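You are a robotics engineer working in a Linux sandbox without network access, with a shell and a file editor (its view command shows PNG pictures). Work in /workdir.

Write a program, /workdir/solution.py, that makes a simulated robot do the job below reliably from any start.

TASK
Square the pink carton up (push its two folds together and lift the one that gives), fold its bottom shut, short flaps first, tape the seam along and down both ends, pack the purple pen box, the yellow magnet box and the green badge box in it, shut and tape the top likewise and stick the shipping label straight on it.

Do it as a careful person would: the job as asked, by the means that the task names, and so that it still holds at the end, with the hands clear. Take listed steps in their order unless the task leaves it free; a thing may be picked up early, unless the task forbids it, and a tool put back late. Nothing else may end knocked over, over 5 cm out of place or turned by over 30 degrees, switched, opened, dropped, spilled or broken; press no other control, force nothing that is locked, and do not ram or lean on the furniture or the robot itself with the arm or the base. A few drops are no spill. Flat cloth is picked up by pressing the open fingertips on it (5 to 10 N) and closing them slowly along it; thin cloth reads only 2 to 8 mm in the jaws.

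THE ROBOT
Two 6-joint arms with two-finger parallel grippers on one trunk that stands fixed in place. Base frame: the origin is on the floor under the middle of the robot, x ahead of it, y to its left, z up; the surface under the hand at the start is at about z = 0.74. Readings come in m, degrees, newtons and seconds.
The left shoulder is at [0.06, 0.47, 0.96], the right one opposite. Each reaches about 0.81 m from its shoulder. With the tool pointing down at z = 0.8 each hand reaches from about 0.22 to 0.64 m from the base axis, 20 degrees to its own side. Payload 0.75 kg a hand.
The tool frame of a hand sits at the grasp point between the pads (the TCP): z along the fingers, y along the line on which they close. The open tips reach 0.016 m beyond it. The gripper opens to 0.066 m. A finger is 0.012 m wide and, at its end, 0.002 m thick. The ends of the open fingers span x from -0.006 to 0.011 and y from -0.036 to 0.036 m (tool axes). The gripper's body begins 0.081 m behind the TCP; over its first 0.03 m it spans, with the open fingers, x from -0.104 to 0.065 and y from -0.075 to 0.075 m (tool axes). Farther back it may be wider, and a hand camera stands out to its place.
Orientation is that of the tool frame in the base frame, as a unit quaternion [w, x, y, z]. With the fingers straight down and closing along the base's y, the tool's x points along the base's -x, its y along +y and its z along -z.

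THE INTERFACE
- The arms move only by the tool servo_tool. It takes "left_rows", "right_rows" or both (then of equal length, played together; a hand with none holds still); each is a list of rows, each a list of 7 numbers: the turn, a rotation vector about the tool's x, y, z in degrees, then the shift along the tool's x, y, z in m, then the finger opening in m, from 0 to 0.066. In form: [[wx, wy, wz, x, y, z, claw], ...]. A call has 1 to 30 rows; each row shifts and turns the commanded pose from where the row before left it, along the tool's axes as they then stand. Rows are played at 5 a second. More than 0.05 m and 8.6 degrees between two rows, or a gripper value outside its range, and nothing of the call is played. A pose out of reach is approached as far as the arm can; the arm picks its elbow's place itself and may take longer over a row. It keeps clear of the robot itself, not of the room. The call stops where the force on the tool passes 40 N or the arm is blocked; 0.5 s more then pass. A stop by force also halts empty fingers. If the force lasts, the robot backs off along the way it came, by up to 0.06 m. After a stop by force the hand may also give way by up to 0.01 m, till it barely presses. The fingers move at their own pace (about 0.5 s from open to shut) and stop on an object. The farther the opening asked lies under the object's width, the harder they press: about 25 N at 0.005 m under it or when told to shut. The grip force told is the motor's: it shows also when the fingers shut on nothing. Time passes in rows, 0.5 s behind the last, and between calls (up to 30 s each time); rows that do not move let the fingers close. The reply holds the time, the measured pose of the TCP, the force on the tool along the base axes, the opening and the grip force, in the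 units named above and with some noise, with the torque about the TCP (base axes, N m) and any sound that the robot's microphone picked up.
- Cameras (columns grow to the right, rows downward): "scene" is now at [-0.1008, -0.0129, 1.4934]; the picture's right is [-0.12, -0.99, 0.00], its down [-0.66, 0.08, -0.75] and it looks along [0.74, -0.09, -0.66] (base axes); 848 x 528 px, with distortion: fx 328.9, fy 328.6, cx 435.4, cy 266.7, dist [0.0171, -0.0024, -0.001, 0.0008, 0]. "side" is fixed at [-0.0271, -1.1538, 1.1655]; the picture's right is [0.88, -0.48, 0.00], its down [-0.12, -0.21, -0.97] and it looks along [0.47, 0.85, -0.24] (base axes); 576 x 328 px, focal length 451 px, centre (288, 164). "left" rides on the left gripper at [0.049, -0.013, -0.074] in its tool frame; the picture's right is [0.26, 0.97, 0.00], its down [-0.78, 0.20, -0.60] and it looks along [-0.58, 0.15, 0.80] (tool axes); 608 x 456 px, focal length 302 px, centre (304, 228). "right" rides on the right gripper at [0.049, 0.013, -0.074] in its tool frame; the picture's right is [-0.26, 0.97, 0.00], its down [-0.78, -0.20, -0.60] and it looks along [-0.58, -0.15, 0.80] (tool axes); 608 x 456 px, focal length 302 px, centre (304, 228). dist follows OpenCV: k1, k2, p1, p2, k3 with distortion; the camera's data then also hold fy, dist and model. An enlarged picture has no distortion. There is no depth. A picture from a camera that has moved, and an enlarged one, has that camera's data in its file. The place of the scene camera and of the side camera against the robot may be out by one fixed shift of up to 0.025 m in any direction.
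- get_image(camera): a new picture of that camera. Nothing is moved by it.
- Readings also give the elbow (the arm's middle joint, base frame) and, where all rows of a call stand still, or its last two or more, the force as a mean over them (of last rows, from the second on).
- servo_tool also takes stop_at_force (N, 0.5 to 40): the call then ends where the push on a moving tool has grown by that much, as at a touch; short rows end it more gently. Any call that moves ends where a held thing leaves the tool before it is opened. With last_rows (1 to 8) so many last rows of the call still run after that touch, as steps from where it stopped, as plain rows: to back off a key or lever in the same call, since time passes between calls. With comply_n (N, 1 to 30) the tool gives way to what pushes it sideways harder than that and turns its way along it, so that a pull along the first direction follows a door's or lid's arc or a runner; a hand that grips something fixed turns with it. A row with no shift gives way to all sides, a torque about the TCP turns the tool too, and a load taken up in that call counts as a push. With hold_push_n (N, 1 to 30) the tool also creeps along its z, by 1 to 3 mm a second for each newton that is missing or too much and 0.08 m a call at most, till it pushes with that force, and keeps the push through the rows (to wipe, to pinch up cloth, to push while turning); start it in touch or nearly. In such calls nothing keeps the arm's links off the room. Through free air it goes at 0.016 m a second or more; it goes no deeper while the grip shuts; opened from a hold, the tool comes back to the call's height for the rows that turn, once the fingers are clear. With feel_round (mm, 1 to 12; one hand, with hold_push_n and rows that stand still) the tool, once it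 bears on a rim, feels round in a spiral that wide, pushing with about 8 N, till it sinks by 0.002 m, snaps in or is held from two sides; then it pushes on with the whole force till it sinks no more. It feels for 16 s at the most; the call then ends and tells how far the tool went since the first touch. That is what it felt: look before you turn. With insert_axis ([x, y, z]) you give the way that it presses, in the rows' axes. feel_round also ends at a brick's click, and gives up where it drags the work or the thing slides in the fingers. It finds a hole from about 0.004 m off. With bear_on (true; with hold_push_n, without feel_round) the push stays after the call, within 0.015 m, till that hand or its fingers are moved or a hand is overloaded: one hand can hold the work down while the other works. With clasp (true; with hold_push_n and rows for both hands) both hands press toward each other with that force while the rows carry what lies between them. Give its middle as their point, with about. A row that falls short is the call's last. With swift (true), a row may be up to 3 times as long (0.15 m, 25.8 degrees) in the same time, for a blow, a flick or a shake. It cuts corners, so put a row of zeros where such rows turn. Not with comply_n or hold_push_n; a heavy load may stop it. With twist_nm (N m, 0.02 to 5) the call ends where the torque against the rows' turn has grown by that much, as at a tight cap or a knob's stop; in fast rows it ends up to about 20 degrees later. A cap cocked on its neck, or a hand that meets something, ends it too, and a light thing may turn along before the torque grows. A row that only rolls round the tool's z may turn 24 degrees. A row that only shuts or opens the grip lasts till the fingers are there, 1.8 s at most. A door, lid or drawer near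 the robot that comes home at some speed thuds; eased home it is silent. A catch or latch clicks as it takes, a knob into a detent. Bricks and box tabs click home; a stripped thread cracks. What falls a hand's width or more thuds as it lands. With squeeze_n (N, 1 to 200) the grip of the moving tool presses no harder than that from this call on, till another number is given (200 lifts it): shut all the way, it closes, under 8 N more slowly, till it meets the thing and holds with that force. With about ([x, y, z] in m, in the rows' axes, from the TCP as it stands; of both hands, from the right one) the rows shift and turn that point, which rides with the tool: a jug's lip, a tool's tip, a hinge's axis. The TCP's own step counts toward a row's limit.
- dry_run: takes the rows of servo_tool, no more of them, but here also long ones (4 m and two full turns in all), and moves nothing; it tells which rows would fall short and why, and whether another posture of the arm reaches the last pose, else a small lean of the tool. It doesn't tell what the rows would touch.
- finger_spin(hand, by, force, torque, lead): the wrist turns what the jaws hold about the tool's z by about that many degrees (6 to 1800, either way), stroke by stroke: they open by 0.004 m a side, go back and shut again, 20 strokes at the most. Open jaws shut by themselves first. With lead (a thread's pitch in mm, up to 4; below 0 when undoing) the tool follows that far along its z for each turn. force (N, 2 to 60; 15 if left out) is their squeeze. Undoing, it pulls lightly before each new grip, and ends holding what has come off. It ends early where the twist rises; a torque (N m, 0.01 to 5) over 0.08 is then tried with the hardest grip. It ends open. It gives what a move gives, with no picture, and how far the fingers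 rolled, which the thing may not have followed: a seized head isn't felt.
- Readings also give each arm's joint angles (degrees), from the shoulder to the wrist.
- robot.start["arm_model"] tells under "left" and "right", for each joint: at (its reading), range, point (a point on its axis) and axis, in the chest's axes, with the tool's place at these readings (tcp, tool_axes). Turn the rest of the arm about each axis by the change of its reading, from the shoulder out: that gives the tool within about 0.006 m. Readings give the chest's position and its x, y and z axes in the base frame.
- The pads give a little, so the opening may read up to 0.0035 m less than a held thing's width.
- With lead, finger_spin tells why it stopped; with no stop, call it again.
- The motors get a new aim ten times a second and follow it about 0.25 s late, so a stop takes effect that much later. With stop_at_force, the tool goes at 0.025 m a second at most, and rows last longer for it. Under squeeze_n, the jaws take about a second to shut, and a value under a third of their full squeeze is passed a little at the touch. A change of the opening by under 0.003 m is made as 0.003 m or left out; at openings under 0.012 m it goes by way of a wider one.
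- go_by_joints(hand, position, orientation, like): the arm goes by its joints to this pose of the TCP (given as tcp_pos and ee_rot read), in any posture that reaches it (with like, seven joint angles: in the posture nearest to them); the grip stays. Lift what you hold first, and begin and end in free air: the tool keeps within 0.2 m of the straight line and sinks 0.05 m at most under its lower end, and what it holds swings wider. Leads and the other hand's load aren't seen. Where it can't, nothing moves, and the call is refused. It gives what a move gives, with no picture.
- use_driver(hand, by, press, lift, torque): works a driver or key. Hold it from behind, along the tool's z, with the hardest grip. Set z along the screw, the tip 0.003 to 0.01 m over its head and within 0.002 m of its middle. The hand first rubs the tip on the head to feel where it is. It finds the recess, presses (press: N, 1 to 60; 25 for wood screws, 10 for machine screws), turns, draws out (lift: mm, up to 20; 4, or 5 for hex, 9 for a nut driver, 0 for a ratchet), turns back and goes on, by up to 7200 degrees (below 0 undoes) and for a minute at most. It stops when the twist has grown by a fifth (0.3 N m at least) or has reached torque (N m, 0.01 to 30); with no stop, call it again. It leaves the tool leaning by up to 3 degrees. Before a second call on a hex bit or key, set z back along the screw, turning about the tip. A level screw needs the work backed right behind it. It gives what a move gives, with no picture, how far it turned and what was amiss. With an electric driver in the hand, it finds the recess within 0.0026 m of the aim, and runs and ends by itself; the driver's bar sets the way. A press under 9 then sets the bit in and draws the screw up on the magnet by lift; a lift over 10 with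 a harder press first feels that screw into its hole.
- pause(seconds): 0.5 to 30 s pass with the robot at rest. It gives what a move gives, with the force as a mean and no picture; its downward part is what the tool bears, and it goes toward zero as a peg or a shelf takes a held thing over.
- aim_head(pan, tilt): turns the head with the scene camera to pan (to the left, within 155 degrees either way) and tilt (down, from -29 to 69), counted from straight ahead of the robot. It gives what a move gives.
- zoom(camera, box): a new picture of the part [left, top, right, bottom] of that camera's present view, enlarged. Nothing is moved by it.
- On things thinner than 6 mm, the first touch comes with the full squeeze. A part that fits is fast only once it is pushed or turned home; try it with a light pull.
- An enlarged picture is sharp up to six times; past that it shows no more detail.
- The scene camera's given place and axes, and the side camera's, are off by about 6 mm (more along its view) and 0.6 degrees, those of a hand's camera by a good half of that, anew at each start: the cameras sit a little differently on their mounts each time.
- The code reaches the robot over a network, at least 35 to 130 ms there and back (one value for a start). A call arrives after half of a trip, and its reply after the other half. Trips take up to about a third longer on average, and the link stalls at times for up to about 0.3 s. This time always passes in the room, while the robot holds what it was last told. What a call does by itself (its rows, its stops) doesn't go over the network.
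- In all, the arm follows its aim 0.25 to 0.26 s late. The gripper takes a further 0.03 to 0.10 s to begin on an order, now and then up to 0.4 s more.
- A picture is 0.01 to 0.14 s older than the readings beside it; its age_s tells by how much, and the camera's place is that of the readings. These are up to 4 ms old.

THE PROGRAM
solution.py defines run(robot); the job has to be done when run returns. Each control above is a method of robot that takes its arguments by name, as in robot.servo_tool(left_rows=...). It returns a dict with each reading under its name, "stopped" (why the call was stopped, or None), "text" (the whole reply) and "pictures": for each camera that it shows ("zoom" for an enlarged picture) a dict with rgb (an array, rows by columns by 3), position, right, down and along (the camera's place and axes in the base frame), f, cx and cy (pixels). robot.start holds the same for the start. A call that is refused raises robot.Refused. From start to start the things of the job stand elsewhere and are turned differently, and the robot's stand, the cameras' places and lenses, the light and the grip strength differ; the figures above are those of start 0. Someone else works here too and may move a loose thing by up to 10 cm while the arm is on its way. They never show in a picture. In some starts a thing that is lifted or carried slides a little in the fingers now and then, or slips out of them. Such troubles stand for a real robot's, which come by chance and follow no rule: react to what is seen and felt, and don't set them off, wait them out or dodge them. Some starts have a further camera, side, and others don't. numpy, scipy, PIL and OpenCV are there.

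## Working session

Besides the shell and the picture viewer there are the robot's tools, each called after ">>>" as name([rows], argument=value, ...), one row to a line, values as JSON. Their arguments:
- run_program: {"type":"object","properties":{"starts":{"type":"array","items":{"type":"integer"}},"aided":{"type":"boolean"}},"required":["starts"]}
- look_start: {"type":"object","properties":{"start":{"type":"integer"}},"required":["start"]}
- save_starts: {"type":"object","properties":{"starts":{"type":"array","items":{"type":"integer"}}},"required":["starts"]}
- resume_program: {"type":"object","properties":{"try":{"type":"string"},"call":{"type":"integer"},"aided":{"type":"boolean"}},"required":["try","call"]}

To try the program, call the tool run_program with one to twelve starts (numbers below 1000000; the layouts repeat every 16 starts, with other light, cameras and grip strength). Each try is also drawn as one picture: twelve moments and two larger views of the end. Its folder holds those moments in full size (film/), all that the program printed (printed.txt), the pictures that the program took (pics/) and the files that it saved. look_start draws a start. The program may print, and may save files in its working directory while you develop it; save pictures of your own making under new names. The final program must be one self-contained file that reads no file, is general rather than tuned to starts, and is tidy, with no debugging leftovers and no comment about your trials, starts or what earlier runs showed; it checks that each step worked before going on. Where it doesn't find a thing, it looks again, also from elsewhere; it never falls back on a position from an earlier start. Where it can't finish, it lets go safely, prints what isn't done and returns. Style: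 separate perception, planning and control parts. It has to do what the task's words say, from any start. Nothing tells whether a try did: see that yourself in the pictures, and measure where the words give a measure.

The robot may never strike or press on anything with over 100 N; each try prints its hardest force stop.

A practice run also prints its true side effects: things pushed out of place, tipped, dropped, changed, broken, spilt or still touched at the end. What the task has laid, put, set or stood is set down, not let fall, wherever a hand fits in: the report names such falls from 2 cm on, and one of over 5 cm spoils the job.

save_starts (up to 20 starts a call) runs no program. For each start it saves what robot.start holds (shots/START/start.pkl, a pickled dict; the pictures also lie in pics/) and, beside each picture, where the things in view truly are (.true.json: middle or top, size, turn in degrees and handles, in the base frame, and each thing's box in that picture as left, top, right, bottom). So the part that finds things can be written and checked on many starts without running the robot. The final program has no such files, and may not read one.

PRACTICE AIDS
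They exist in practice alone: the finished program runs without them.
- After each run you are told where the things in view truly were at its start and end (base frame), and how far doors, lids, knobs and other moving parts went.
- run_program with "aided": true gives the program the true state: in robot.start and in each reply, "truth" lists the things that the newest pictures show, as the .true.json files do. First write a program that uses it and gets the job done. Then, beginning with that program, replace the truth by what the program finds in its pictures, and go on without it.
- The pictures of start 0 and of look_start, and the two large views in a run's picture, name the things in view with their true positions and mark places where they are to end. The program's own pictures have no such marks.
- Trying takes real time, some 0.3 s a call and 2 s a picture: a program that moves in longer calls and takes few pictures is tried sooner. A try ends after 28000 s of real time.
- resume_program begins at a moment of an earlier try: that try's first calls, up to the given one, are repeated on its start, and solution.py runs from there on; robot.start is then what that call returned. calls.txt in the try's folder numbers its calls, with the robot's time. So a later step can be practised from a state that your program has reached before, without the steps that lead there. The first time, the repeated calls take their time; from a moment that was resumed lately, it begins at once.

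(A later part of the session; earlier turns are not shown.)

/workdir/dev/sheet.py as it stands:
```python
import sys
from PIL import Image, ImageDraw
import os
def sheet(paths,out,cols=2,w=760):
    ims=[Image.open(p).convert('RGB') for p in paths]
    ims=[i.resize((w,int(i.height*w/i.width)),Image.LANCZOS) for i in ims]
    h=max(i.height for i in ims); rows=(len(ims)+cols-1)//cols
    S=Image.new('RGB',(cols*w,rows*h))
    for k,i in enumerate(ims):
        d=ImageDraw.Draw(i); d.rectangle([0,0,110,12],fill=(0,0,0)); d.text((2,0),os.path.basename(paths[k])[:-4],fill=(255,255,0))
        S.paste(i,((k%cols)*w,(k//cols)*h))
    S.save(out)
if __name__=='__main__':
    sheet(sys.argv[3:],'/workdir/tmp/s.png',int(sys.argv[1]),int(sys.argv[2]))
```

```bash
cd /workdir; cat dev/plan.py
```

```text
from core import *

# ------------------------------------------------------- the things' shapes

TABLE = 0.74
LENGTH, WIDTH, HEIGHT, FLAP, CARD = 0.24, 0.17, 0.101, 0.085, 0.004
SHORT_HINGE, LONG_HINGE = 0.0465, 0.0515     # from the carton's middle, along its tube
LID = LONG_HINGE + CARD / 2                  # the outside of the shut long flaps
ON_FLAPS, UPRIGHT = TABLE + FLAP + LONG_HINGE, TABLE + LID    # height of the carton's middle
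ROLLER = 0.012
BOXES = {'purple': (0.165, 0.036, 0.03), 'yellow': (0.075, 0.05, 0.032), 'green': (0.055, 0.05, 0.036)}
LABEL, FEEDER = (0.114, 0.076), (0.118, 0.12, 0.075)


class Place(namedtuple('Place', 'middle yaw')):
    """An upright frame: u along the thing, a across it to the left."""

    @property
    def u(self):
        return along(self.yaw)

    @property
    def a(self):
        return along(self.yaw + 90)

    def at(self, u=0.0, a=0.0, z=0.0):
        return self.middle + self.u * u + self.a * a + Z * z

    def toward(self, other, t):
        return Place(self.middle + (other.middle - self.middle) * t, self.yaw + wrap(other.yaw - self.yaw) * t)


# ---------------------------------------------------------------- planning

def tips(point, R, grip=None, push=(0, 0, 0)):
    """The way that puts the fingertips at point."""
    return Way(point - R @ Z * TIP, R, grip, np.array(push, float))


def follow(hand, q, ways):
    """The least room, in degrees, that the joints have along the ways when they begin at q."""
    room = joint_room(q)
    for a, b in zip(ways, ways[1:]):
        steps = 1 + int(max(np.linalg.norm(b.p - a.p) / 0.03, angle_between(a.R, b.R) / 10))
        for t in np.arange(1, steps + 1) / steps:
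            after = inverse(hand, a.p + (b.p - a.p) * t, slerp(a.R, b.R, t), q)
            if after is None:
                return -90.0
            room, q = min(room, joint_room(after), 45 - np.abs(after - q).max(), abs(after[4]) - 4), after
    return room


def best_posture(hand, ways):
    """The joints to begin with that leave most room along the ways, and that room."""
    q = inverse(hand, ways[0].p, ways[0].R, np.array([0, 0, 90, 0, 60, 0]))
    if q is None:
        return None, -90.0
    postures = (q, np.r_[q[:3], wrap(q[3] + 180), -q[4], wrap(q[5] + 180)])
    return max(((q, follow(hand, q, ways)) for q in postures), key=lambda result: min(result[1], 15) + (result[0][4] > 0))


def lifted(way, by):
    return Way(way.p + by, way.R, way.grip, np.zeros(3))


def flap_point(carton, inward, angle, radius, off=0.0):
    """A point off the outside of the upper flap that shuts toward inward, and the way to push it."""
    long = abs(inward @ carton.a) > 0.5
    hinge = carton.at(z=LONG_HINGE if long else SHORT_HINGE) - inward * ((WIDTH if long else LENGTH) + CARD) / 2
    normal = inward * cosd(angle) - Z * sind(angle)
    return hinge + (Z * cosd(angle) + inward * sind(angle)) * radius - normal * off, normal


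def outline(place, size, step=0.01):
    """Points round a thing's footprint."""
    us, across = (np.linspace(-s / 2, s / 2, int(s / step) + 2) for s in size[:2])
    return np.array([place.at(u, a) for u in us for a in across if u in us[[0, -1]] or a in across[[0, -1]]])


def distance_to(points, place, size):
    """How far the nearest of the points lies from a thing's footprint."""
    local = np.abs((np.atleast_2d(points) - place.middle) @ np.array([place.u, place.a]).T) - np.array(size[:2]) / 2
    return np.linalg.norm(np.maximum(local, 0), axis=1).min()


def plan_box_grip(box, pitch, roll=0.0, above=0.0, grip=None):
    """The fingertips on both long sides of a box."""
    return tips(box.at(z=above), rot(box.u, roll) @ leaning(box.u, pitch), grip)


def choose_box_grip(box, size, others, pitch):
    """The box's frame turned to suit the left hand, and the hand's pitch and roll: as near to upright as it reaches."""
    best = None
    for turn in range(0, 360, 90 if size[0] < OPEN - 0.01 else 180):
        place = Place(box.middle, wrap(box.yaw + turn))
        fingers = [place.at(u, a) for u in (-0.012, 0.012) for a in (-0.045, 0.045)]
        crowded = max(0, 0.015 - min(distance_to(fingers, *other) for other in others))
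        for more in (0, 8, -8, 16, -16, 24, -24):
            for roll in (0, 5, -5, 10, -10):
                ways = [plan_box_grip(place, pitch + more, roll, above) for above in (0.07, 0)]
                cost = abs(more) + 3 * abs(roll) + abs(wrap(place.yaw + 30)) / 10 + 4000 * crowded + 15 * (turn % 180 > 0)
                if (best is None or cost < best[0]) and best_posture('left', ways)[1] > 8:
                    best = cost, place, pitch + more, roll
    if best is None:
        raise Trouble('a box is out of reach')
    return best[1:]


def plan_parking(box, size, others):
    """The nearest free place to the left of the work."""
    places = [Place(np.array([x, y, box.middle[2]]), -15) for x in (0.38, 0.42, 0.46, 0.5) for y in np.arange(0.27, 0.43, 0.025)]

    def cost(place):
        room = min(distance_to(outline(place, size), *other) for other in others)
        return np.linalg.norm(place.middle - box.middle) + 20 * max(0, 0.045 - room) + 5 * max(0, 0.36 - place.at(-size[0] / 2)[0])
    return min(places, key=cost)


def plan_drag(flat, hand, above=0.0, push=(0, 0, 0)):
    """A hand on top of the flat carton."""
    if hand == 'left':
        return tips(flat.at(-0.07, 0, 0.011 + above), leaning(along(flat.yaw + 25), 42), OPEN, push)
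    return tips(flat.at(0.2, 0, 0.015 + above), leaning(along(flat.yaw + 90), 12), OPEN, push)


def plan_fold(flat, hand, point, lean, push=(0, 0, 0)):
    """Both fingers of a hand against a fold, with the edge of their flanks at point."""
    s = HANDS[hand]
    R = frame(s * flat.u * sind(lean) - Z * cosd(lean), x=-flat.u)
    p = point - R @ fold_contact(hand)
    lowest = min((p + R @ [x, 0, TIP])[2] for x in (-0.005, 0.01))
    return Way(p + Z * max(0, TABLE - lowest), R, OPEN, np.array(push, float))


def fold_contact(hand):
    """Where a fold meets the fingers' flanks, in the tool's axes."""
    return np.array([-0.005, 0, 0.013] if hand == 'left' else [0.011, 0, 0.008])


def plan_corner(flat, fold, angle, push):
    """The right hand's flanks over the corner that rises as the tube opens to angle from its left fold."""
    lean, up = np.interp(angle, (30, 75, 92), (4, -18, -38)), np.interp(angle, (30, 92), (0, 0.012))
    corner = fold + flat.u * (LENGTH + CARD) + (flat.u * cosd(angle) + Z * sind(angle)) * (WIDTH + CARD)
    way = plan_fold(flat, 'right', corner, lean, push)
    return way._replace(p=way.p - way.R @ [0.31 * up, 0, -up])


def plan_pinch(carton, hand, flare, lean, grip=None, out=0.0, force=0.0):
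    """A hand round the edge of the long flap of its side, with the flap turned outward by flare."""
    s = HANDS[hand]
    point, normal = flap_point(carton, -s * carton.a, -flare, FLAP - 0.024)
    R = rot(carton.u, -s * (3 + 0.45 * min(flare, 20))) @ leaning(carton.u, lean)
    return tips(point - carton.u * 0.07 + carton.a * s * out, R, grip, -normal * force)


def plan_carry(carton, goal, hand, flare, bend):
    """A hand's ways to pinch its flap, to draw the carton to goal, and to bend the flap outward and let go."""
    def stages(lean):
        take = plan_pinch(carton, hand, flare, lean)
        draw = [lifted(plan_pinch(carton.toward(goal, t), hand, flare, lean), Z * 0.004) for t in np.linspace(0, 1, 5)]
        bent = [plan_pinch(goal, hand, angle, lean, 0.03, 0.013, angle / 14) for angle in (25, 50) if bend]
        free = plan_pinch(goal, hand, 22 if bend else flare, lean, 0.05)
        return ([lifted(take, Z * 0.05)._replace(grip=OPEN), take], draw + [plan_pinch(goal, hand, flare, lean)],
                bent, [free, lifted(free, Z * 0.05)])
    return max(map(stages, (30, 34, 38, 42) if hand == 'left' else (-5, -15)), key=lambda s: best_posture(hand, sum(s, []))[1])


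def plan_short_flap(carton, hand, last):
    """From outside the short flap at the hand's end to well past shut, with the fingers' ends square to it at first."""
    inward, ways = HANDS[hand] * carton.u, []
    for angle, radius, lean, swing, off, force in (
            (0, 0.066, 74, 0, 0.035, 0), (3, 0.066, 74, 0, 0.004, 1), (30, 0.064, 62, 0, 0.004, 3), (55, 0.058, 46, 0, 0.004, 4),
            (90, 0.05, 28, -10, 0.005, 4), (120, 0.047, 14, -20, 0.008, 4), (last, 0.047, 5, -20, 0.011, 4)):
        point, normal = flap_point(carton, inward, angle, radius, off)
        ways.append(tips(point, leaning(rot(Z, swing) @ inward, lean), 0.025, normal * force))
    return ways


def plan_long_flap(carton, hand, stances):
    inward, ways = -HANDS[hand] * carton.a, []
    for angle, radius, lean, off, force in stances:
        point, normal = flap_point(carton, inward, angle, radius, off)
        swing = np.interp(angle, (30, 90), (4, 14)) if hand == 'left' else 0
        ways.append(tips(point - carton.u * 0.005, leaning(rot(Z, swing) @ inward, lean), 0.04, normal * force))
    return ways


def plan_first_flap(carton):
    """The right hand shuts its long flap; the left one backs the carton, low on the other flap so that this stays up."""
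    return {'right': plan_long_flap(carton, 'right', [(-26, 0.1, 70, 0.02, 0), (-26, 0.063, 70, 0.03, 0), (0, 0.063, 70, 0.005, 2.5),
                                                      (30, 0.062, 60, 0.005, 4.5), (55, 0.06, 45, 0.004, 4.5), (90, 0.058, 29, 0.003, 13)]),
            'left': plan_long_flap(carton, 'left', [(-26, 0.1, 72, 0.02, 0), (-26, 0.034, 72, 0.03, 0), (0, 0.032, 72, 0.005, 2.5),
                                                    (5, 0.032, 72, 0.005, 4), (-6, 0.032, 72, 0.005, 1), (-20, 0.04, 72, 0.02, 0)])}


def plan_second_flap(carton):
    return plan_long_flap(carton, 'left', [(-20, 0.07, 70, 0.015, 0), (0, 0.069, 70, 0.006, 1.5), (30, 0.067, 63, 0.005, 4),
                                           (55, 0.063, 57, 0.005, 4.5), (90, 0.058, 52, 0.004, 7), (60, 0.06, 55, 0.012, 0)])


def plan_straddle(carton):
    """The left hand presses both long flaps down, a finger on each side of the seam."""
    def stance(u, a, z, swing, lean, force=0):
        return tips(carton.at(u, a, LID + z), leaning(along(carton.yaw - swing), lean), OPEN, -Z * force)
    return [stance(-0.04, 0.06, 0.075, 60, 52), stance(-0.075, 0.01, 0.075, 10, 50), stance(-0.075, 0.006, 0.035, 10, 50, 1),
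            stance(-0.075, 0, 0.004, 10, 50, 11)]


def plan_side_hold(carton):
    """The left hand keeps the carton in place, beside the tape's track."""
    def stance(u, a, z, swing, lean, grip, force=0):
        return tips(carton.at(u, a, LID + z), leaning(along(carton.yaw - swing), lean), grip, -Z * force)
    return [stance(-0.075, 0, 0.025, 10, 50, 0.02), stance(-0.06, 0.066, 0.03, 35, 44, 0.012), stance(-0.01, 0.066, 0.025, 62, 48, 0.012),
            stance(-0.01, 0.066, 0.003, 62, 48, 0.012, 13)]


def plan_clasp(middle, axis, half, turn, hand, tilt, force=0.0):
    """A hand on the wall that lies half from the middle along axis, rolled about the axis by turn."""
    inward = HANDS[hand] * axis
    R = rot(np.cross(Z, inward), tilt) @ rot(axis, turn) @ leaning(inward, 90)
    return tips(middle - inward * half, R, 0.05, inward * force)


GUN_GRIP, GUN_MASS, GUN_WEIGHT = np.array([-0.2, 0.033, -0.004]), np.array([-0.12, 0.045, 0]), 4.5
GUN_FLEX = 8.5    # degrees by which the handle yields in the fingers, per N m
GRIP_AXES = frame([cosd(92), 0, -sind(92)], x=X)
Hold = namedtuple('Hold', 'roller axes')
Hold.__doc__ = """The gun's roller and its axes (x from the handle to the roller, y toward the blade) in the tool's axes."""


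def plan_gun_lift(gun):
    """From above the lying gun to its handle, and on till it stands upright on its roller."""
    lying = rot(Z, gun.yaw)
    grip = Way(gun.middle + lying @ GUN_GRIP, lying @ rot(X, 8) @ GRIP_AXES, 0.05, np.zeros(3))
    end, raised = -Z * 0.026, []
    for roll, pitch, yaw, up in ((18, 10, -10, 0), (40, 16, -25, 0), (70, 24, -40, 0.001), (88, 30, -48, 0.003), (90, 35, -52, 0.07)):
        R = rot(Z, yaw) @ lying @ rot(Y, pitch) @ rot(X, roll)
        raised.append(Way(gun.middle + end + Z * (up + ROLLER * sind(roll)) + R @ (GUN_GRIP - end), R @ GRIP_AXES, SHUT, np.zeros(3)))
    return [lifted(grip, Z * 0.12), lifted(grip, Z * 0.035), grip], raised


def gun_flex(axes, push):
    """The turn of the gun in the fingers, in its own axes, under its weight and a push of its roller."""
    torque = np.cross(GUN_MASS - GUN_GRIP, axes.T @ -Z * GUN_WEIGHT) + np.cross(-GUN_GRIP, axes.T @ -np.asarray(push, float))
    return rot(Z, GUN_FLEX * torque[2])


def gun_axes(travel, tilt):
    """The gun upright, its handle leaning by tilt toward the way of travel."""
    return frame(np.cross(Z, travel), x=-Z * cosd(tilt) - travel * sind(tilt))


def gun_way(hold, roller, travel, tilt, push=(0, 0, 0)):
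    """The way that puts the gun's roller at a point."""
    axes = gun_axes(travel, tilt)
    R = axes @ gun_flex(axes, push).T @ hold.axes.T
    return Way(roller + axes @ GUN_GRIP - R @ (hold.roller + hold.axes @ GUN_GRIP), R, SHUT, np.array(push, float))


def gun_hold(p, R, roller, axes):
    """The hold on a gun that is seen at roller with axes, hanging free from a tool at p, R."""
    unloaded = axes @ gun_flex(axes, (0, 0, 0)).T
    return Hold(R.T @ (roller + (axes - unloaded) @ GUN_GRIP - p), R.T @ unloaded)


def held_gun(hold, p, R, push=(0, 0, 0)):
    """The roller and the axes of the gun in a tool at p, R."""
    unloaded = R @ hold.axes
    axes = unloaded @ gun_flex(unloaded, push)
    return p + R @ hold.roller + (unloaded - axes) @ GUN_GRIP, axes


def plan_tape(carton, hold, u, z, tilt, along_push=0.0, down=0.0, a=0.0):
    return gun_way(hold, carton.at(u, a, LID + z), -carton.u, tilt, carton.u * along_push - Z * down)
```

```bash
cd /workdir; cat dev/job.py; cat dev/run.py; cat dev/go.sh dev/lab.py dev/gunx.py dev/cart.py; cat solution.py
```

```text
from plan import *

# ----------------------------------------------------------------- the job

HOME = {hand: Way(np.array([0.33, 0.47 * s, 1.09]), leaning(X, 12), OPEN, np.zeros(3)) for hand, s in HANDS.items()}


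def require(condition, trouble):
    if not condition:
        raise Trouble(trouble)


class Job:
    def __init__(self, arms, eyes):
        self.arms, self.eyes = arms, eyes

    # ---- moves that every step uses

    def enter(self, **ways):
        """Bring hands through free air to the first of their ways, in the posture that suits them all."""
        for hand, w in ways.items():
            posture, room = best_posture(hand, w)
            print('   room', hand, round(room))
            require(posture is not None, f'the {hand} arm does not reach its work')
            require(self.arms.jump(hand, w[0].p, w[0].R, posture), f'the {hand} arm was stopped on its way')
        self.arms.move(**{hand: w[0] for hand, w in ways.items()})
        self.arms.settle(*ways)

    def home(self, *hands):
        for hand in hands:
            arm = self.arms[hand]
            arm.contact, arm.load = Z * TIP, []
            self.arms.jump(hand, HOME[hand].p, HOME[hand].R, [0, 0, 90, 0, 70, 0])

    def bear(self, *hands, rounds=3, most=0.012):
        """Shift the hands' ways along their push to where they meet the work, so that the push is as planned."""
        for _ in range(rounds):
            arms = [self.arms[hand] for hand in hands]
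            past = np.mean([(arm.tip - arm.way.p - arm.way.R @ arm.contact) @ unit(arm.way.push) for arm in arms])
            print('   bear', hands, round(past * 1000))
            if abs(past) < 0.002:
                break
            step = np.clip(past, -most, most)
            self.arms.move(**{arm.hand: Way(arm.way.p + unit(arm.way.push) * step) for arm in arms}, speed=0.05)

    def ease(self, *hands):
        return self.arms.move(**{hand: Way(push=np.zeros(3)) for hand in hands})

    # ---- the steps

    def survey(self):
        self.home(*HANDS)
        self.eyes.calibrate()
        self.front = max(0.40, self.eyes.table_edge() + 0.095)
        self.boxes = {name: self.eyes.box(name) for name in BOXES}
        self.label = self.eyes.label()
        self.gun = self.eyes.gun()

    def obstacles(self, but):
        feeder = Place(self.label.at(0.012), self.label.yaw), (0.145, 0.12)
        return [(box, BOXES[name]) for name, box in self.boxes.items() if name != but] + [feeder]

    def pick(self, name, pitch):
        """Take a box in the left hand; gives the box's frame, and the pitch and roll of the hand on it."""
        for attempt in range(5):
            box, lean, roll = choose_box_grip(self.boxes[name], BOXES[name], self.obstacles(name), pitch)
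            self.enter(left=[plan_box_grip(box, lean, roll, above, OPEN) for above in (0.09, 0)])
            seen = self.boxes[name] = self.eyes.box_under_hand(name, box)
            if np.linalg.norm(seen.middle - box.middle) > 0.025 or abs(wrap(seen.yaw - box.yaw, 90)) > 12:
                continue
            box = Place(seen.middle, box.yaw + wrap(seen.yaw - box.yaw, 90))
            self.arms.move(left=plan_box_grip(box, lean, roll, 0.045))
            self.arms.settle('left')
            if self.arms.move(left=plan_box_grip(box, lean, roll, -0.002), speed=0.07):
                self.arms.fingers('left', SHUT, 12)
                print('   gap', self.arms['left'].gap)
                if self.arms['left'].gap > BOXES[name][1] - 0.008:
                    return box, lean, roll
            self.arms.fingers('left', OPEN)
            self.arms.shift('left', Z * 0.09)
        raise Trouble(f'the {name} box could not be picked up')

    def clear_table(self):
        for name in sorted(BOXES, key=lambda name: -self.boxes[name].middle[1]):
            if outline(self.boxes[name], BOXES[name])[:, 1].min() > 0.21:
                continue
            box, lean, roll = self.pick(name, 0)
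            spot = plan_parking(box, BOXES[name], self.obstacles(name))
            self.arms.move(left=[plan_box_grip(box, lean, roll, 0.055), plan_box_grip(spot, lean, roll, 0.055),
                                 plan_box_grip(spot, lean, roll, 0.012)], turn=60)
            self.arms.move(left=plan_box_grip(spot, lean, roll, -0.003), speed=0.04)
            self.arms.fingers('left', OPEN)
            self.arms.shift('left', Z * 0.09)
            self.boxes[name] = spot
        self.home('left')

    def place_flat(self):
        goal = Place(np.array([self.front, -0.11, TABLE]), -90)
        for attempt in range(4):
            self.flat = flat = self.eyes.flat_carton()
            print('   flat', flat)
            if np.linalg.norm(flat.middle - goal.middle) < 0.015 and abs(flat.yaw - goal.yaw) < 4:
                return
            path = [flat.toward(goal, t) for t in np.linspace(0, 1, 5)]
            self.enter(**{hand: [plan_drag(flat, hand, 0.09), plan_drag(flat, hand), plan_drag(goal, hand)] for hand in HANDS})
            self.arms.move(**{hand: [plan_drag(flat, hand, 0.015), plan_drag(flat, hand, 0, -Z * 9)] for hand in HANDS})
            self.arms.move(**{hand: [plan_drag(at, hand, 0, -Z * 9) for at in path] for hand in HANDS}, speed=0.06, turn=15)
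            self.arms.move(**{hand: [plan_drag(goal, hand, 0.003), plan_drag(goal, hand, 0.09)] for hand in HANDS})
            self.home(*HANDS)
        raise Trouble('the flat carton could not be drawn into place')

    def square(self):
        arms, flat = self.arms, self.flat
        u, span = flat.u, LENGTH + WIDTH + CARD
        for hand in HANDS:
            arms[hand].contact = fold_contact(hand)
        fold = flat.at(-LENGTH / 2 - CARD / 2, 0, 0.004)
        far = fold + u * span + Z * 0.005
        self.enter(left=[plan_fold(flat, 'left', fold - u * 0.02 + Z * z, lean) for z, lean in ((0.09, 20), (0, 10), (0, 47))],
                   right=[plan_fold(flat, 'right', far + u * 0.02 + Z * z, 10) for z in (0.09, 0)])
        arms.move(left=plan_fold(flat, 'left', fold - u * 0.018 + Z * 0.015, 10), right=plan_fold(flat, 'right', far + u * 0.018 + Z * 0.015, 10))
        arms.settle(*HANDS)
        arms.move(left=plan_fold(flat, 'left', fold - u * 0.018, 10, -Z * 2), right=plan_fold(flat, 'right', far + u * 0.018, 10, -Z * 1), speed=0.05)
        arms.move(left=plan_fold(flat, 'left', fold, 10, u * 6 - Z * 1.5), right=plan_fold(flat, 'right', far, 10, -u * 6), speed=0.04)

        def press(tilt, force, more):
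            way = u * cosd(tilt) + Z * sind(tilt)
            arms.move(left=plan_fold(flat, 'left', fold, 23.6 + tilt + more, way * force - Z * 1.5),
                      right=plan_fold(flat, 'right', fold + rot(flat.a, -tilt) @ (far - fold), 17.4 - tilt + more, -way * force),
                      speed=0.06, turn=15)

            return np.linalg.norm(arms['right'].tip - arms['left'].tip)

        shut = press(10, 6, -12)
        sweeps = [(force, more * sign) for force, sign in ((9, 1), (10.5, -1), (12, 1)) for more in (-9, -6, -3, 0, 3, 6, 9)]
        require(any(press(12, force, more) < shut - 0.011 for force, more in sweeps), 'the carton does not open')

        for angle in (45, 60, 75, 92):
            share = min(1, (angle - 25) / 55)
            moved = fold + u * 0.06 * share
            arms.move(left=plan_fold(flat, 'left', moved, 38 + 9 * share, u * 5 - Z * 1.5),
                      right=plan_corner(flat, moved, angle, -u * 3 - Z * angle / 30), speed=0.08, rest=0)
        self.moved = moved + u * ((arms['left'].tip - moved) @ u)

    def overbend(self):
        arms, flat, moved, u = self.arms, self.flat, self.moved, self.flat.u
        arms.move(right=plan_corner(flat, moved, 94, -u * 2 - Z * 7), speed=0.06)
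        arms.show('92'); self.eyes.peek('92')
        left = arms['left'].way
        arms.move(left=[lifted(left, -u * 0.04), lifted(left, -u * 0.12 + Z * 0.2)])
        arms.move(right=plan_corner(flat, moved, 106, -u * 1 - Z * 9), speed=0.05)
        arms.show('106', ['right']); self.eyes.peek('106')
        arms.move(right=[plan_corner(flat, moved + u * 0.01, angle, -Z * 8) for angle in (120, 130, 138)], speed=0.06)
        arms.show('over', ['right'])
        self.eyes.peek('over')
        arms.call('pause', seconds=4)
        arms.move(right=[lifted(plan_corner(flat, moved, angle, 0), (u + Z) * off)
                         for angle, off in ((130, 0.01), (115, 0.02), (100, 0.03), (85, 0.05))], speed=0.1)
        self.home(*HANDS)
        self.eyes.peek('free')

    def clasp(self, middle, axis, half, turn, tilt, force=0.0):
        return {hand: plan_clasp(middle, axis, half, turn, hand, tilt, force) for hand in HANDS}

    def stand_up(self):
        arms, tube = self.arms, self.eyes.lying_tube()
        require(tube.middle[2] > 0.815, 'the tube is not square')
        half, middle = (LENGTH + CARD * 2) / 2, tube.at(z=0.008)
        high = Place(np.array([self.front, -0.1, 0.95]), -88)
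        stand = Place(np.array([self.front + 0.01, -0.07, ON_FLAPS]), -72)
        steps = [self.clasp(*step) for step in (
            (middle + Z * 0.13, tube.u, half + 0.05, 0, 15), (middle, tube.u, half + 0.025, 0, 15), (middle, tube.u, half, 0, 15, 5),
            (middle + Z * 0.04, tube.u, half, 0, 10, 5), (high.middle, high.u, half, 0, 0, 5), (high.middle, high.u, half, -90, 0, 5),
            (stand.at(z=0.02), stand.u, half, -90, 0, 5), (stand.middle, stand.u, half, -90, 0, 5),
            (stand.middle, stand.u, half + 0.035, -90, 0), (stand.at(z=0.16), stand.u, half + 0.06, -90, 20))]

        def ways(first, last):
            return {hand: [step[hand] for step in steps[first:last + 1]] for hand in HANDS}

        self.enter(**ways(0, 9))
        arms.move(**ways(1, 1))
        arms.settle(*HANDS)
        arms.move(**ways(2, 2), speed=0.04)
        self.bear(*HANDS)
        arms.show('clasp'); self.eyes.peek('clasp')
        arms.move(**ways(3, 6), speed=0.08, turn=30)
        arms.move(**ways(7, 7), speed=0.03)
        arms.show('down'); self.eyes.peek('down')
        arms.move(**ways(8, 9), speed=0.1)
        self.home(*HANDS)
        self.carton = stand

    def carry(self, goal, bend):
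        """Pinch both long flaps, draw the carton to goal and, if asked, bend the flaps outward."""
        arms = self.arms
        carton, flaps = self.eyes.open_carton(self.carton)
        plans = {hand: plan_carry(carton, goal, hand, float(np.clip(-flaps[hand], -10, 35)), bend) for hand in HANDS}
        take, draw, bent, leave = ({hand: plans[hand][k] for hand in HANDS} for k in range(4))
        self.enter(**{hand: sum(plans[hand], []) for hand in HANDS})
        arms.move(**take, speed=0.08)
        arms.move(**{hand: Way(grip=SHUT) for hand in HANDS}, rest=5, options={'squeeze_n': 12})
        arms.show('pinch')
        arms.move(**draw, speed=0.08, turn=25)
        arms.move(**{hand: Way(grip=0.03) for hand in HANDS}, options={'squeeze_n': 200})
        if bend:
            arms.move(**bent, speed=0.06, rest=8)
        arms.move(**leave, speed=0.08)
        self.home(*HANDS)
        self.carton = goal

    def to_side(self):
        self.carry(Place(np.array([self.front + 0.01, -0.055, self.carton.middle[2]]), -72), True)

    def to_work(self):
        self.carry(Place(np.array([self.front, -0.105, self.carton.middle[2]]), -23), False)

    def shut_short(self, near=148):
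        arms = self.arms
        self.carton = carton = self.eyes.open_carton(self.carton)[0]
        ways = {'left': plan_short_flap(carton, 'left', near), 'right': plan_short_flap(carton, 'right', 148)}
        self.enter(**{hand: [lifted(w[0], Z * 0.04)] + w for hand, w in ways.items()})
        for k in ((0, 3), (3, 4), (4, 5), (5, 7)):
            arms.move(**{hand: w[k[0]:k[1]] for hand, w in ways.items()}, speed=0.06, turn=30)
            arms.show('short'); self.eyes.peek('short')
        arms.call('pause', seconds=25)
        arms.move(**{hand: [lifted(w[5], Z * 0.005), lifted(w[4], Z * 0.02), lifted(w[4], Z * 0.11)] for hand, w in ways.items()}, speed=0.08)
        self.home(*HANDS)

    def shut_long(self):
        arms = self.arms
        self.carton = self.eyes.open_carton(self.carton)[0]
        first = plan_first_flap(self.carton)
        self.enter(right=first['right'], left=first['left'] + plan_second_flap(self.carton) + plan_straddle(self.carton))
        arms.move(**first, speed=0.06)
        self.carton = carton = self.eyes.open_carton(self.carton)[0]
        second, held = plan_second_flap(carton), arms['right'].way
        arms.move(left=second[:-1], right=[held._replace(push=held.push + carton.a * brace) for brace in (0, 1.5, 3.5, 2, 0)], speed=0.05)
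        arms.show('long')
        arms.call('pause', seconds=5)
        self.carton = carton = self.eyes.open_carton(self.carton)[0]
        straddle = plan_straddle(carton)
        arms.move(left=second[-1:] + straddle[:2], speed=0.1)
        arms.settle('left')
        arms.move(left=straddle[2:], speed=0.05)
        arms.move(right=[lifted(held, Z * 0.01), lifted(held, Z * 0.1 - carton.a * 0.06)])
        self.home('right')
        arms.show('straddle', ['left']); self.eyes.peek('straddle')

    def take_gun(self):
        arms, right = self.arms, self.arms['right']
        self.gun = self.eyes.gun()
        down, up = plan_gun_lift(self.gun)
        arms.jump('right', down[0].p, down[0].R, [-11, 10, 105, -170, -60, -10])
        arms.move(right=down[:2])
        arms.settle('right')
        arms.move(right=down[2], speed=0.05)
        arms.fingers('right', SHUT)
        arms.show('grip', ['right'])
        self.hold = Hold(GRIP_AXES.T @ -GUN_GRIP, GRIP_AXES.T)
        arms.move(right=up[:-1], speed=0.1, turn=25, rest=0)
        right.contact, right.load = self.hold.roller, [(self.hold.roller + self.hold.axes @ GUN_MASS, -Z * GUN_WEIGHT)]
        arms.move(right=[up[-1], gun_way(self.hold, np.array([0.56, -0.4, 0.95]), along(145), 25),
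                         plan_tape(self.carton, self.hold, 0.17, 0.04, 0, a=-0.1), plan_tape(self.carton, self.hold, 0.16, 0.03, 0)])
        arms.settle('right')
        self.sight_gun()

    def sight_gun(self):
        right = self.arms['right']
        before = self.hold
        self.hold = gun_hold(right.p, right.R, *self.eyes.held_gun(*held_gun(self.hold, right.p, right.R)))
        right.contact = self.hold.roller
        print('   hold', np.round((self.hold.roller - before.roller) * 1000), np.round(rotvec(self.hold.axes @ before.axes.T), 1))
from lab import *
import job, plan
from plan import *
class TrueEyes:
    """Takes the pictures, answers from the truth, and keeps both for work on the vision."""
    def __init__(s,b): s.b=b; s.k=0
    def keep(s,tag,pic,**more):
        pickle.dump(dict(tag=tag,pic=pic,truth=s.b.tr,arms={h:(s.b[h].p,s.b[h].R,s.b[h].q,s.b[h].gap) for h in HANDS},**more),open(f'v{s.b.n:03d}_{tag}.pkl','wb'))
    def view(s,tag,P,half,cam='scene'):
        p=s.b.zoom(cam,np.array(P),half); s.keep(tag,p); return p
    def calibrate(s):
        s.b.call('aim_head',pan=0,tilt=50); s.keep('all',s.b.image('scene'))
    def table_edge(s): return 0.28
    def thing(s,word): return [t for n,t in s.b.seen.items() if word in n][0]
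    def box(s,name):
        t=s.thing(name); return Place(np.array(t['centre']),t['yaw'])
    def box_under_hand(s,name,guess):
        s.keep('hand_'+name,s.b.image('left')); return s.box(name)
    def label(s):
        t=s.thing('label'); return Place(np.array(t['centre']),t['yaw']+90)
    def gun(s):
        try: P,R=geo.gunpose(s.thing('gun')); return Place(P,heading(R[:,0]))
        except IndexError: return Place(geo.GUN_P,10)
    def held_gun(s,roller,axes):
        s.view('gun',roller+Z*0.08,0.2); gp,gR=gunx.inhand(s.b); r=s.b['right']; return r.p+r.R@gp,r.R@gR
    def flat_carton(s):
        s.view('flat',[0.45,-0.19,0.74],0.24); c,R,th=cart.pose(s.b.tr); u=unit(R[:,0]*[1,1,0])
        return Place((c-u*0.085)*[1,1,0]+Z*TABLE,heading(u))
    def lying_tube(s):
        c,R,th=s.peek('tube'); return Place(c,heading(R[:,0]))
    def flaps(s,R):
        e=R[:,2]; side='bottom' if e[2]>0 else 'top'; out={}
        return side
    def open_carton(s,guess):
        c,R,th=s.peek('carton',guess.middle+Z*0.03,0.2); yaw=guess.yaw+wrap(heading(R[:,0])-guess.yaw,180)+(th-90)/2*0
        P=Place(c*[1,1,0]+Z*guess.middle[2],yaw); side='bottom' if R[2,2]>0 else 'top'; F={'left':-15,'right':-15}
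        for n,t in s.b.tr.items():
            if n.endswith(side+' flap'):
                d=np.array(t['pivot'])-c
                F[('left' if d@P.a>0 else 'right') if abs(d@P.a)>abs(d@P.u) else 'far' if d@P.u>0 else 'near']=t['now']
        return P,F
    def peek(s,tag,c=(0.42,-0.13,0.86),half=0.25,cam='scene'):
        s.view(tag,c,half,cam)
        try:
            c,R,th=cart.pose(s.b.tr)
            print(tag,'C',mm(c),'hd %.0f'%heading(R[:,0]),'e',np.round(R[:,2],2),'th %.0f'%th,' '.join(''.join(w[0] for w in n.split()[2:4])+':%.0f'%t['now'] for n,t in sorted(s.b.tr.items()) if n.endswith('flap') and abs(t['now'])>2))
            return c,R,th
        except Exception as e: print(tag,'no pose',e)
def go(robot,stages,state=None,Eyes=TrueEyes):
    b=Lab(robot,state); j=job.Job(b,Eyes(b))
    j.__dict__.update(b.mem.get('job',{})); j.eyes.__dict__.update(b.mem.get('eyes',{})); b.pics.update(b.mem.get('pics',{})); b.seen={**b.mem.get('seen',{}),**b.seen}
    def mark(name):
        b.mem.update(job={k:v for k,v in j.__dict__.items() if k not in('arms','eyes','mark')},eyes={k:v for k,v in j.eyes.__dict__.items() if k not in ('b','arms')},pics=b.pics,seen=b.seen); b.mark(name)
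    j.mark=mark
    for i,st in enumerate(stages):
        name=st if isinstance(st,str) else st.__name__
        try: getattr(j,st)() if isinstance(st,str) else st(j)
        except Trouble as e: print('TROUBLE',name,e); j.eyes.peek('trouble'); return
        except Exception as e:
            import traceback; print('CRASH',repr(e),[(f.name,f.lineno) for f in traceback.extract_tb(e.__traceback__)][-3:]); return
        mark(name)
def gsee(j,tag,at=0.1,cam='side',half=0.13):
    b=j.arms; c=j.carton; r=b['right']; B=np.array([c.u,c.a,Z])
    j.eyes.view(tag,c.at(at,0,0.05),half,cam)
    try:
        cc,R,th=cart.pose(b.tr); P,tl,ro=gunx.truegun(b,-c.u); cc=cc+Z*LID
        print(tag,'true',mm(B@(P-cc)),'model',mm(B@(held_gun(j.hold,r.p,r.R,r.way.push)[0]-cc)),'err',mm(B@(r.tip-r.way.p-r.way.R@r.contact)),'F',np.round(B@r.force).astype(int),'tilt %.0f roll %.0f'%(tl,ro),'mv',mm(B@(cc-c.middle))[:2],'hd %.0f'%(wrap(heading(R[:,0])-c.yaw,180)),'gap %.0f'%(r.gap*1000))
    except Exception as e: print(tag,'?',e)
#!/bin/bash
# usage: go.sh "stage stage" [RUN/mark]   -> writes solution.py
cd /workdir; st=$(for s in $1; do echo -n "'$s',"; done)
S=None; [ -n "$2" ] && S="'$(ls /workdir/runs/${2%/*}_*/${2#*/}.pkl | head -1)'"
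cat > solution.py <<F
import sys; sys.path.insert(0,'/workdir/dev')
from run import *
def run(robot): go(robot,[$st],$S${3:+,$3})
F
from core import *
import pickle, json
import cart, gunx, geo
np.set_printoptions(precision=3,suppress=True,linewidth=200)
mm=lambda v:np.round(np.asarray(v)*1000).astype(int)
class Lab(Arms):
    def __init__(s,robot,state=None):
        super().__init__(robot); s.n=0; s.mem={}; s.pics={}; s.tr={t['name']:t for t in robot.start.get('truth',[])}; s.seen=dict(s.tr); s.t=0
        if state:
            d=pickle.load(open(state,'rb')); s.n,s.mem=d['n'],d['mem']
            if 'arm' in d: s.arm=d['arm']
            else:
                for h in HANDS:
                    s[h].aim=d['cmd'][h]; s[h].grip=d['grip'][h]; s[h].way=Way(*d['cmd'][h],d['grip'][h],np.zeros(3))
    def mark(s,name):
        pickle.dump(dict(arm=s.arm,n=s.n,mem=s.mem),open(name+'.pkl','wb')); print('MARK',name,'call',s.n,'t',s.t)
    def call(s,name,**kw):
        k=len(s.sounds); r=super().call(name,**kw); s.n+=1; s.t=r.get('t',s.t)
        if 'truth' in r: s.tr={t['name']:t for t in r['truth']}; s.seen.update(s.tr)
        if r.get('stopped'): print('   STOP',r['stopped'][:150])
        odd=[l[:160] for l in r['text'].split('\n') if name in('servo_tool','go_by_joints') and not l.startswith(('left_','right_','chest','head','t:','left joints','right joints','stops so far','stopped'))]
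        if odd: print('   NOTE',odd)
        return r
    def pos(s,h): return s[h].p
    def ori(s,h): return s[h].R
    def show(s,tag='',hands=HANDS):
        for h in hands:
            a=s[h]; print(f'{tag:9s}{h[0].upper()}',mm(a.p),'err',mm(a.p-a.way.p),'dq',np.round(a.q-a.joints,1),'F',np.round(a.force).astype(int),'gap %.0f'%(a.gap*1000),'q',np.round(a.q).astype(int))
    def image(s,cam):
        p=s.call('get_image',camera=cam)['pictures'][cam]; s.pics[cam]=p; return p
    def zoom(s,cam,P,half):
        if cam not in s.pics: s.pics[cam]=s.robot.start['pictures'][cam] if cam in s.robot.start.get('pictures',{}) else s.image(cam)
        p=s.pics[cam]; d=np.array(P)-p['position']; k=p['f']/(d@p['along'])
        u,v=p['cx']+k*d@p['right'], p['cy']+k*d@p['down']
        H,W=p['rgb'].shape[:2]; hh=min(half*k,H/2-1); w=hh*W/H
        u=np.clip(u,w,W-w); v=np.clip(v,hh,H-hh)
        return s.call('zoom',camera=cam,box=[int(u-w),int(v-hh),int(u+w),int(v+hh)])['pictures']['zoom']
    def look(s,*a,**k): return cart.look(s,*a,**k)
from bot import *
from geo import *
def gunname(b): return [n for n in b.tr if 'gun' in n][0]
def inhand(b):
    t=b.tr[gunname(b)]; R=b.ori('right'); p=b.pos('right')
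    c=R.T@(t['centre']-p); h=R.T@(t['handles'][0]-p)
    d=c-h; x=unit(d+Y*0.0175); y=unit(-Y+x*x[1]); G=np.column_stack([x,y,np.cross(x,y)])
    return h+G@[0.235,-0.033,0],G
def truegun(b,T):
    """roller, tilt; assumes the gun's plane is upright"""
    t=b.tr[gunname(b)]; c=np.array(t['centre']); h=np.array(t['handles'][0]); d=c-h
    tilt=np.degrees(np.arctan2(-d@T,-d[2])-np.arctan2(0.0175,0.0935))
    x=unit(d)*1.0; z=unit(np.cross(np.cross(d,np.cross(Z,T)),d)); x=rot(z,-np.degrees(np.arctan2(0.0175,0.0935)))@x; y=np.cross(z,x)
    return h+x*0.235-y*0.033,tilt,np.degrees(np.arcsin(z[2]))
def handfor(gp,gR,P,T,tilt):
    """hand pose with roller at P, travel T, handle leaning forward by tilt"""
    x=-Z*np.cos(np.radians(tilt))-T*np.sin(np.radians(tilt)); z=np.cross(Z,T); W=np.column_stack([x,np.cross(z,x),z])
    R=W@gR.T; return P-R@gp,R
def roller(b,gp): return b.pos('right')+b.ori('right')@gp
def grasp(beta,xg=-0.2,depth=0.004):
    b=np.radians(beta); z=np.array([np.cos(b),0,-np.sin(b)]); x=np.array([np.sin(b),0,np.cos(b)])
    return np.array([xg,0.033,0])+z*depth,frame(z,x=x)
from bot import *
from geo import *
def model(th):
    t=np.radians(th); d=np.array([np.cos(t),np.sin(t),0]); n=np.array([-np.sin(t),np.cos(t),0])
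    W={'front':-0.085*d-0.002*Y,'back':0.085*d+0.002*Y,'left':-0.12*X+0.002*n,'right':0.12*X-0.002*n}
    m={}
    for k,p in W.items():
        m['pink carton' if k=='front' else f'pink carton {k} wall']=('centre',p)
        e=0.0515 if k in('front','back') else 0.0465
        m[f'pink carton {k} top flap']=('pivot',p-Z*e); m[f'pink carton {k} bottom flap']=('pivot',p+Z*e)
    return m
def pose(tr):
    """centre, axes (u, front->back, toward the BOTTOM flaps), theta"""
    th=[t['now'] if 'back' not in n else 180-t['now'] for n,t in tr.items() if n.startswith('pink') and n.endswith('wall')]
    th=th[0] if th else 90
    m=model(th); A=np.array([v[1] for n,v in m.items() if n in tr]); B=np.array([tr[n][v[0]] for n,v in m.items() if n in tr])
    R=Rot.align_vectors(B-B.mean(0),A-A.mean(0))[0].as_matrix(); c=B.mean(0)-R@A.mean(0)
    return c,R,th
def look(b,tag='',c=(0.44,-0.1,0.87),half=0.24,cam='scene'):
    b.zoom(cam,np.array(c),half)
    try:
        c,R,th=pose(b.tr)
        print(tag,'C',c,'hd %.0f'%np.degrees(np.arctan2(R[1,0],R[0,0])),'e',R[:,2],'th %.1f'%th,' '.join(''.join(w[0] for w in n.split()[2:4])+':%.0f'%t['now'] for n,t in sorted(b.tr.items()) if n.endswith('flap') and abs(t['now'])>2))
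        return c,R,th
    except Exception as e: print(tag,'no pose',e)
import sys; sys.path.insert(0,'/workdir/dev')
from run import *
def L(j,tag): j.eyes.keep(tag,j.arms.image('left'))
def far(j):
    b=j.arms; j.carton=j.eyes.open_carton(j.carton)[0]; T=lambda *a,**k: plan_tape(j.carton,j.hold,*a,**k)
    b.move(right=T(.16,.025,-15)); b.settle('right'); j.sight_gun(); L(j,'hov')
    b.move(right=T(.152,-.024,-15),speed=0.06); b.settle('right'); gsee(j,'hov')
    b.move(right=[T(.136,-.024,-15),T(.136,-.024,-15,-3.5,0)],speed=0.04,rest=2); gsee(j,'w1')
    b.move(right=[T(.142,-.022,-15),T(.14,.022,10),T(.122,.022,25)],speed=0.05,turn=25); b.settle('right'); gsee(j,'edge'); j.sight_gun(); L(j,'edge')
    b.move(right=T(.112,.018,28),speed=0.04); b.settle('right'); gsee(j,'over')
    j.mark('over')
    b.move(right=T(.112,.012,28,0,5),speed=0.04,rest=2); gsee(j,'top')
    b.move(right=T(.08,.012,30,-2.5,5),speed=0.04); gsee(j,'80')
    b.move(right=T(.045,.012,30,-2.5,5),speed=0.04); gsee(j,'45',0.05,'scene',0.17); L(j,'45')
def run(robot): go(robot,[far],'/workdir/runs/068_start15/take_gun.pkl')
```

```bash
cd /workdir; cat runs/070_start15/printed.txt; cat dev/tail.sh; ls runs/070_start15 runs/070_start15/pics; cat runs/040_start*/printed.txt | tail -20;  cat runs/041_start*/printed.txt | tail -30
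```

```text
carton C [ 401 -109  876] hd -24 e [-0.  0.  1.] th 91 bb:90 fb:85 lb:90 rb:94
   hold [ 4. 10.  8.] [-0.2 -2.6  1.3]
hov true [154   2 -24] model [153   1 -24] err [1 1 0] F [ 0  0 -3] tilt -15 roll -1 mv [0 0] hd 0 gap 22
   NOTE ['heard: rip']
w1 true [136   6 -31] model [133   3 -29] err [-3  3 -5] F [ 4  0 -5] tilt -14 roll -0 mv [0 0] hd 0 gap 23
edge true [138   6  22] model [120   1  21] err [-2  1 -1] F [ 2  2 -3] tilt 27 roll -0 mv [0 0] hd 0 gap 22
   hold [  7. -17.   6.] [ 0.3 -0.5 -2.3]
over true [114   1  18] model [114  -1  19] err [ 2 -1  1] F [ 2  3 -5] tilt 28 roll -0 mv [0 0] hd 0 gap 22
MARK over call 184 t 326.3
top true [101   2  11] model [109   0  14] err [-3  0  2] F [1 1 0] tilt 26 roll -0 mv [0 0] hd 0 gap 22
   NOTE ['heard: snap, rip, rip']
80 true [44  5 11] model [65  5 18] err [-13   4   6] F [3 3 2] tilt 23 roll -1 mv [0 0] hd 0 gap 22
   NOTE ['heard: rip']
45 true [ 7  6 11] model [30  4 19] err [-14   4   7] F [2 2 3] tilt 23 roll -1 mv [0 0] hd 0 gap 22
MARK far call 191 t 331.9
#!/bin/bash
# usage: tail.sh N COLS W [glob]
cd /workdir; d=$(ls -d runs/* | tail -1)
python3 dev/sheet.py ${2:-3} ${3:-510} $(ls $d/pics/${4:-*zoom.png} | tail -$1)
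runs/070_start15:
calls.txt
far.pkl
film
film.png
over.pkl
pics
printed.txt
solution.py
v166_carton.pkl
v169_gun.pkl
v170_hov.pkl
v174_hov.pkl
v176_w1.pkl
v179_edge.pkl
v180_gun.pkl
v181_edge.pkl
v184_over.pkl
v186_top.pkl
v188_80.pkl
v190_45.pkl
v191_45.pkl

runs/070_start15/pics:
206_zoom.json
206_zoom.png
207_zoom.json
207_zoom.png
210_zoom.json
210_zoom.png
211_left.json
211_left.png
214_side.json
214_side.png
215_zoom.json
215_zoom.png
217_zoom.json
217_zoom.png
220_zoom.json
220_zoom.png
221_zoom.json
221_zoom.png
222_left.json
222_left.png
226_zoom.json
226_zoom.png
228_zoom.json
228_zoom.png
230_zoom.json
230_zoom.png
232_zoom.json
232_zoom.png
233_left.json
233_left.png
up        R p [ 0.585 -0.095  1.091] err [ 12 -11 -36] F [ 1.2 -0.8 -6. ] gap 22.0 q [20 42 46 68 68 99] 
    true [134.   7.   2.] read [120.  -2.   7.] tilt 3 roll 1 moved [-4.  3. -0.] []
up        R p [ 0.575 -0.095  1.114] err [ 13  -9 -35] F [ 7.9  2.  -3.7] gap 22.0 q [21 38 48 67 67 98] 
    true [134.   8.  23.] read [121.  -3.  28.] tilt 6 roll -0 moved [-4.  3. -0.] []
up        R p [ 0.548 -0.096  1.132] err [ 13  -7 -33] F [ 8.   2.1 -3.2] gap 22.0 q [22 30 59 68 63 89] 
    true [136.   8.  42.] read [121.  -6.  44.] tilt 14 roll -0 moved [-4.  3. -0.] []
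up        R p [ 0.515 -0.096  1.148] err [  9  -5 -29] F [ 5.3  1.8 -2.9] gap 21.7 q [24 21 70 70 58 79] 
    true [127.  16.  63.] read [116.  -6.  62.] tilt 20 roll -3 moved [-4.  3. -0.] []
corner    R p [ 0.5   -0.1    1.154] err [  7  -1 -31] F [ 5.   2.  -2.9] gap 21.7 q [24 18 74 70 58 76] 
    true [108.  11.  67.] read [106. -10.  68.] tilt 19 roll -3 moved [-4.  3. -0.] []
MARK corner call 159 t 278.0
top       R p [ 0.485 -0.106  1.155] err [  7  -3 -29] F [ 4.5  2.1 -2.6] gap 21.7 q [24 15 79 71 57 75] 
    true [94.  5. 69.] read [ 92. -17.  70.] tilt 19 roll -3 moved [-4.  3. -0.] []
top       R p [ 0.468 -0.107  1.151] err [  5  -2 -25] F [ 4.6  1.8 -2.7] gap 21.7 q [25 11 85 73 55 72] 
    true [79.  4. 66.] read [ 76. -18.  66.] tilt 20 roll -3 moved [-4.  3. -0.] []
top       R p [ 0.442 -0.108  1.15 ] err [  4  -3 -22] F [ 4.1  1.5 -1.6] gap 21.7 q [26  7 91 74 53 70] 
    true [56.  2. 65.] read [ 52. -20.  65.] tilt 20 roll -3 moved [-4.  3. -0.] []
top       R p [ 0.418 -0.107  1.15 ] err [  5  -2 -22] F [ 3.7  1.3 -2. ] gap 21.7 q [28  3 96 75 51 69] 
    true [31.  1. 65.] read [ 28. -21.  65.] tilt 20 roll -3 moved [-4.  3. -0.] []
MARK top call 167 t 285.3
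cmd roller [0.103 0.002 0.1  ]
   NOTE ['heard: rip']
press     R p [ 0.489 -0.105  1.15 ] err [  2   1 -19] F [4.2 1.8 0.2] gap 21.7 q [24 16 79 73 57 72] 
    true [102.  12.  65.] read [100. -13.  66.] tilt 20 roll -4 moved [-4.  3. -0.] []
press     R p [ 0.485 -0.11   1.149] err [-3  2 -5] F [2.8 1.4 4.9] gap 21.7 q [23 14 82 76 57 68] 
    true [101.   9.  65.] read [100. -13.  65.] tilt 22 roll -5 moved [-4.  3. -0.] []
   NOTE ['heard: rip']
roll      R p [ 0.47  -0.118  1.149] err [ 3 -2 -6] F [3.6 1.4 4.2] gap 21.7 q [23 10 87 76 56 66] 
    true [89.  0. 66.] read [ 87. -23.  65.] tilt 22 roll -5 moved [-4.  3. -0.] []
press     R p [ 0.466 -0.116  1.147] err [-2  0  7] F [1.5 1.1 9.9] gap 21.7 q [24 10 89 79 56 63] 
    true [90.  2. 65.] read [ 86. -16.  63.] tilt 24 roll -5 moved [-4.  3. -0.] []
roll      R p [ 0.451 -0.121  1.142] err [ 4 -5  3] F [3.2 1.  6.9] gap 22.0 q [24  7 94 79 54 61] 
    true [90. -1. 65.] read [ 73. -25.  59.] tilt 28 roll -5 moved [-4.  3. -0.] []
roll      R p [ 0.432 -0.12   1.139] err [ 4 -6  0] F [2.9 1.  6.4] gap 22.4 q [25  4 98 80 53 60] 
    true [76. -1. 65.] read [ 53. -26.  56.] tilt 29 roll -5 moved [-4.  3. -0.] []
   NOTE ['heard: rip']
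roll      R p [ 0.411 -0.118  1.139] err [ 4 -5 -1] F [3.1 0.8 5.8] gap 22.4 q [ 27   1 102  81  51  59] 
    true [56. -2. 65.] read [ 33. -25.  56.] tilt 29 roll -5 moved [-4.  3. -0.] []
MARK top call 175 t 290.3
   NOTE ['heard: rip']
lift      R p [ 0.41  -0.115  1.171] err [  3  -2 -29] F [-0.2 -0.6 -6.1] gap 21.7 q [28  0 95 72 53 74] 
    true [21. -5. 85.] read [ 19. -29.  86.] tilt 20 roll -4 moved [-4.  3.  0.] []
lift      R p [ 0.411 -0.114  1.2  ] err [  3  -1 -29] F [-0.5  0.3 -6. ] gap 21.7 q [28  0 89 68 55 81] 
    true [ 20.  -5. 113.] read [ 19. -29. 115.] tilt 19 roll -4 moved [-4.  3.  0.] []
```

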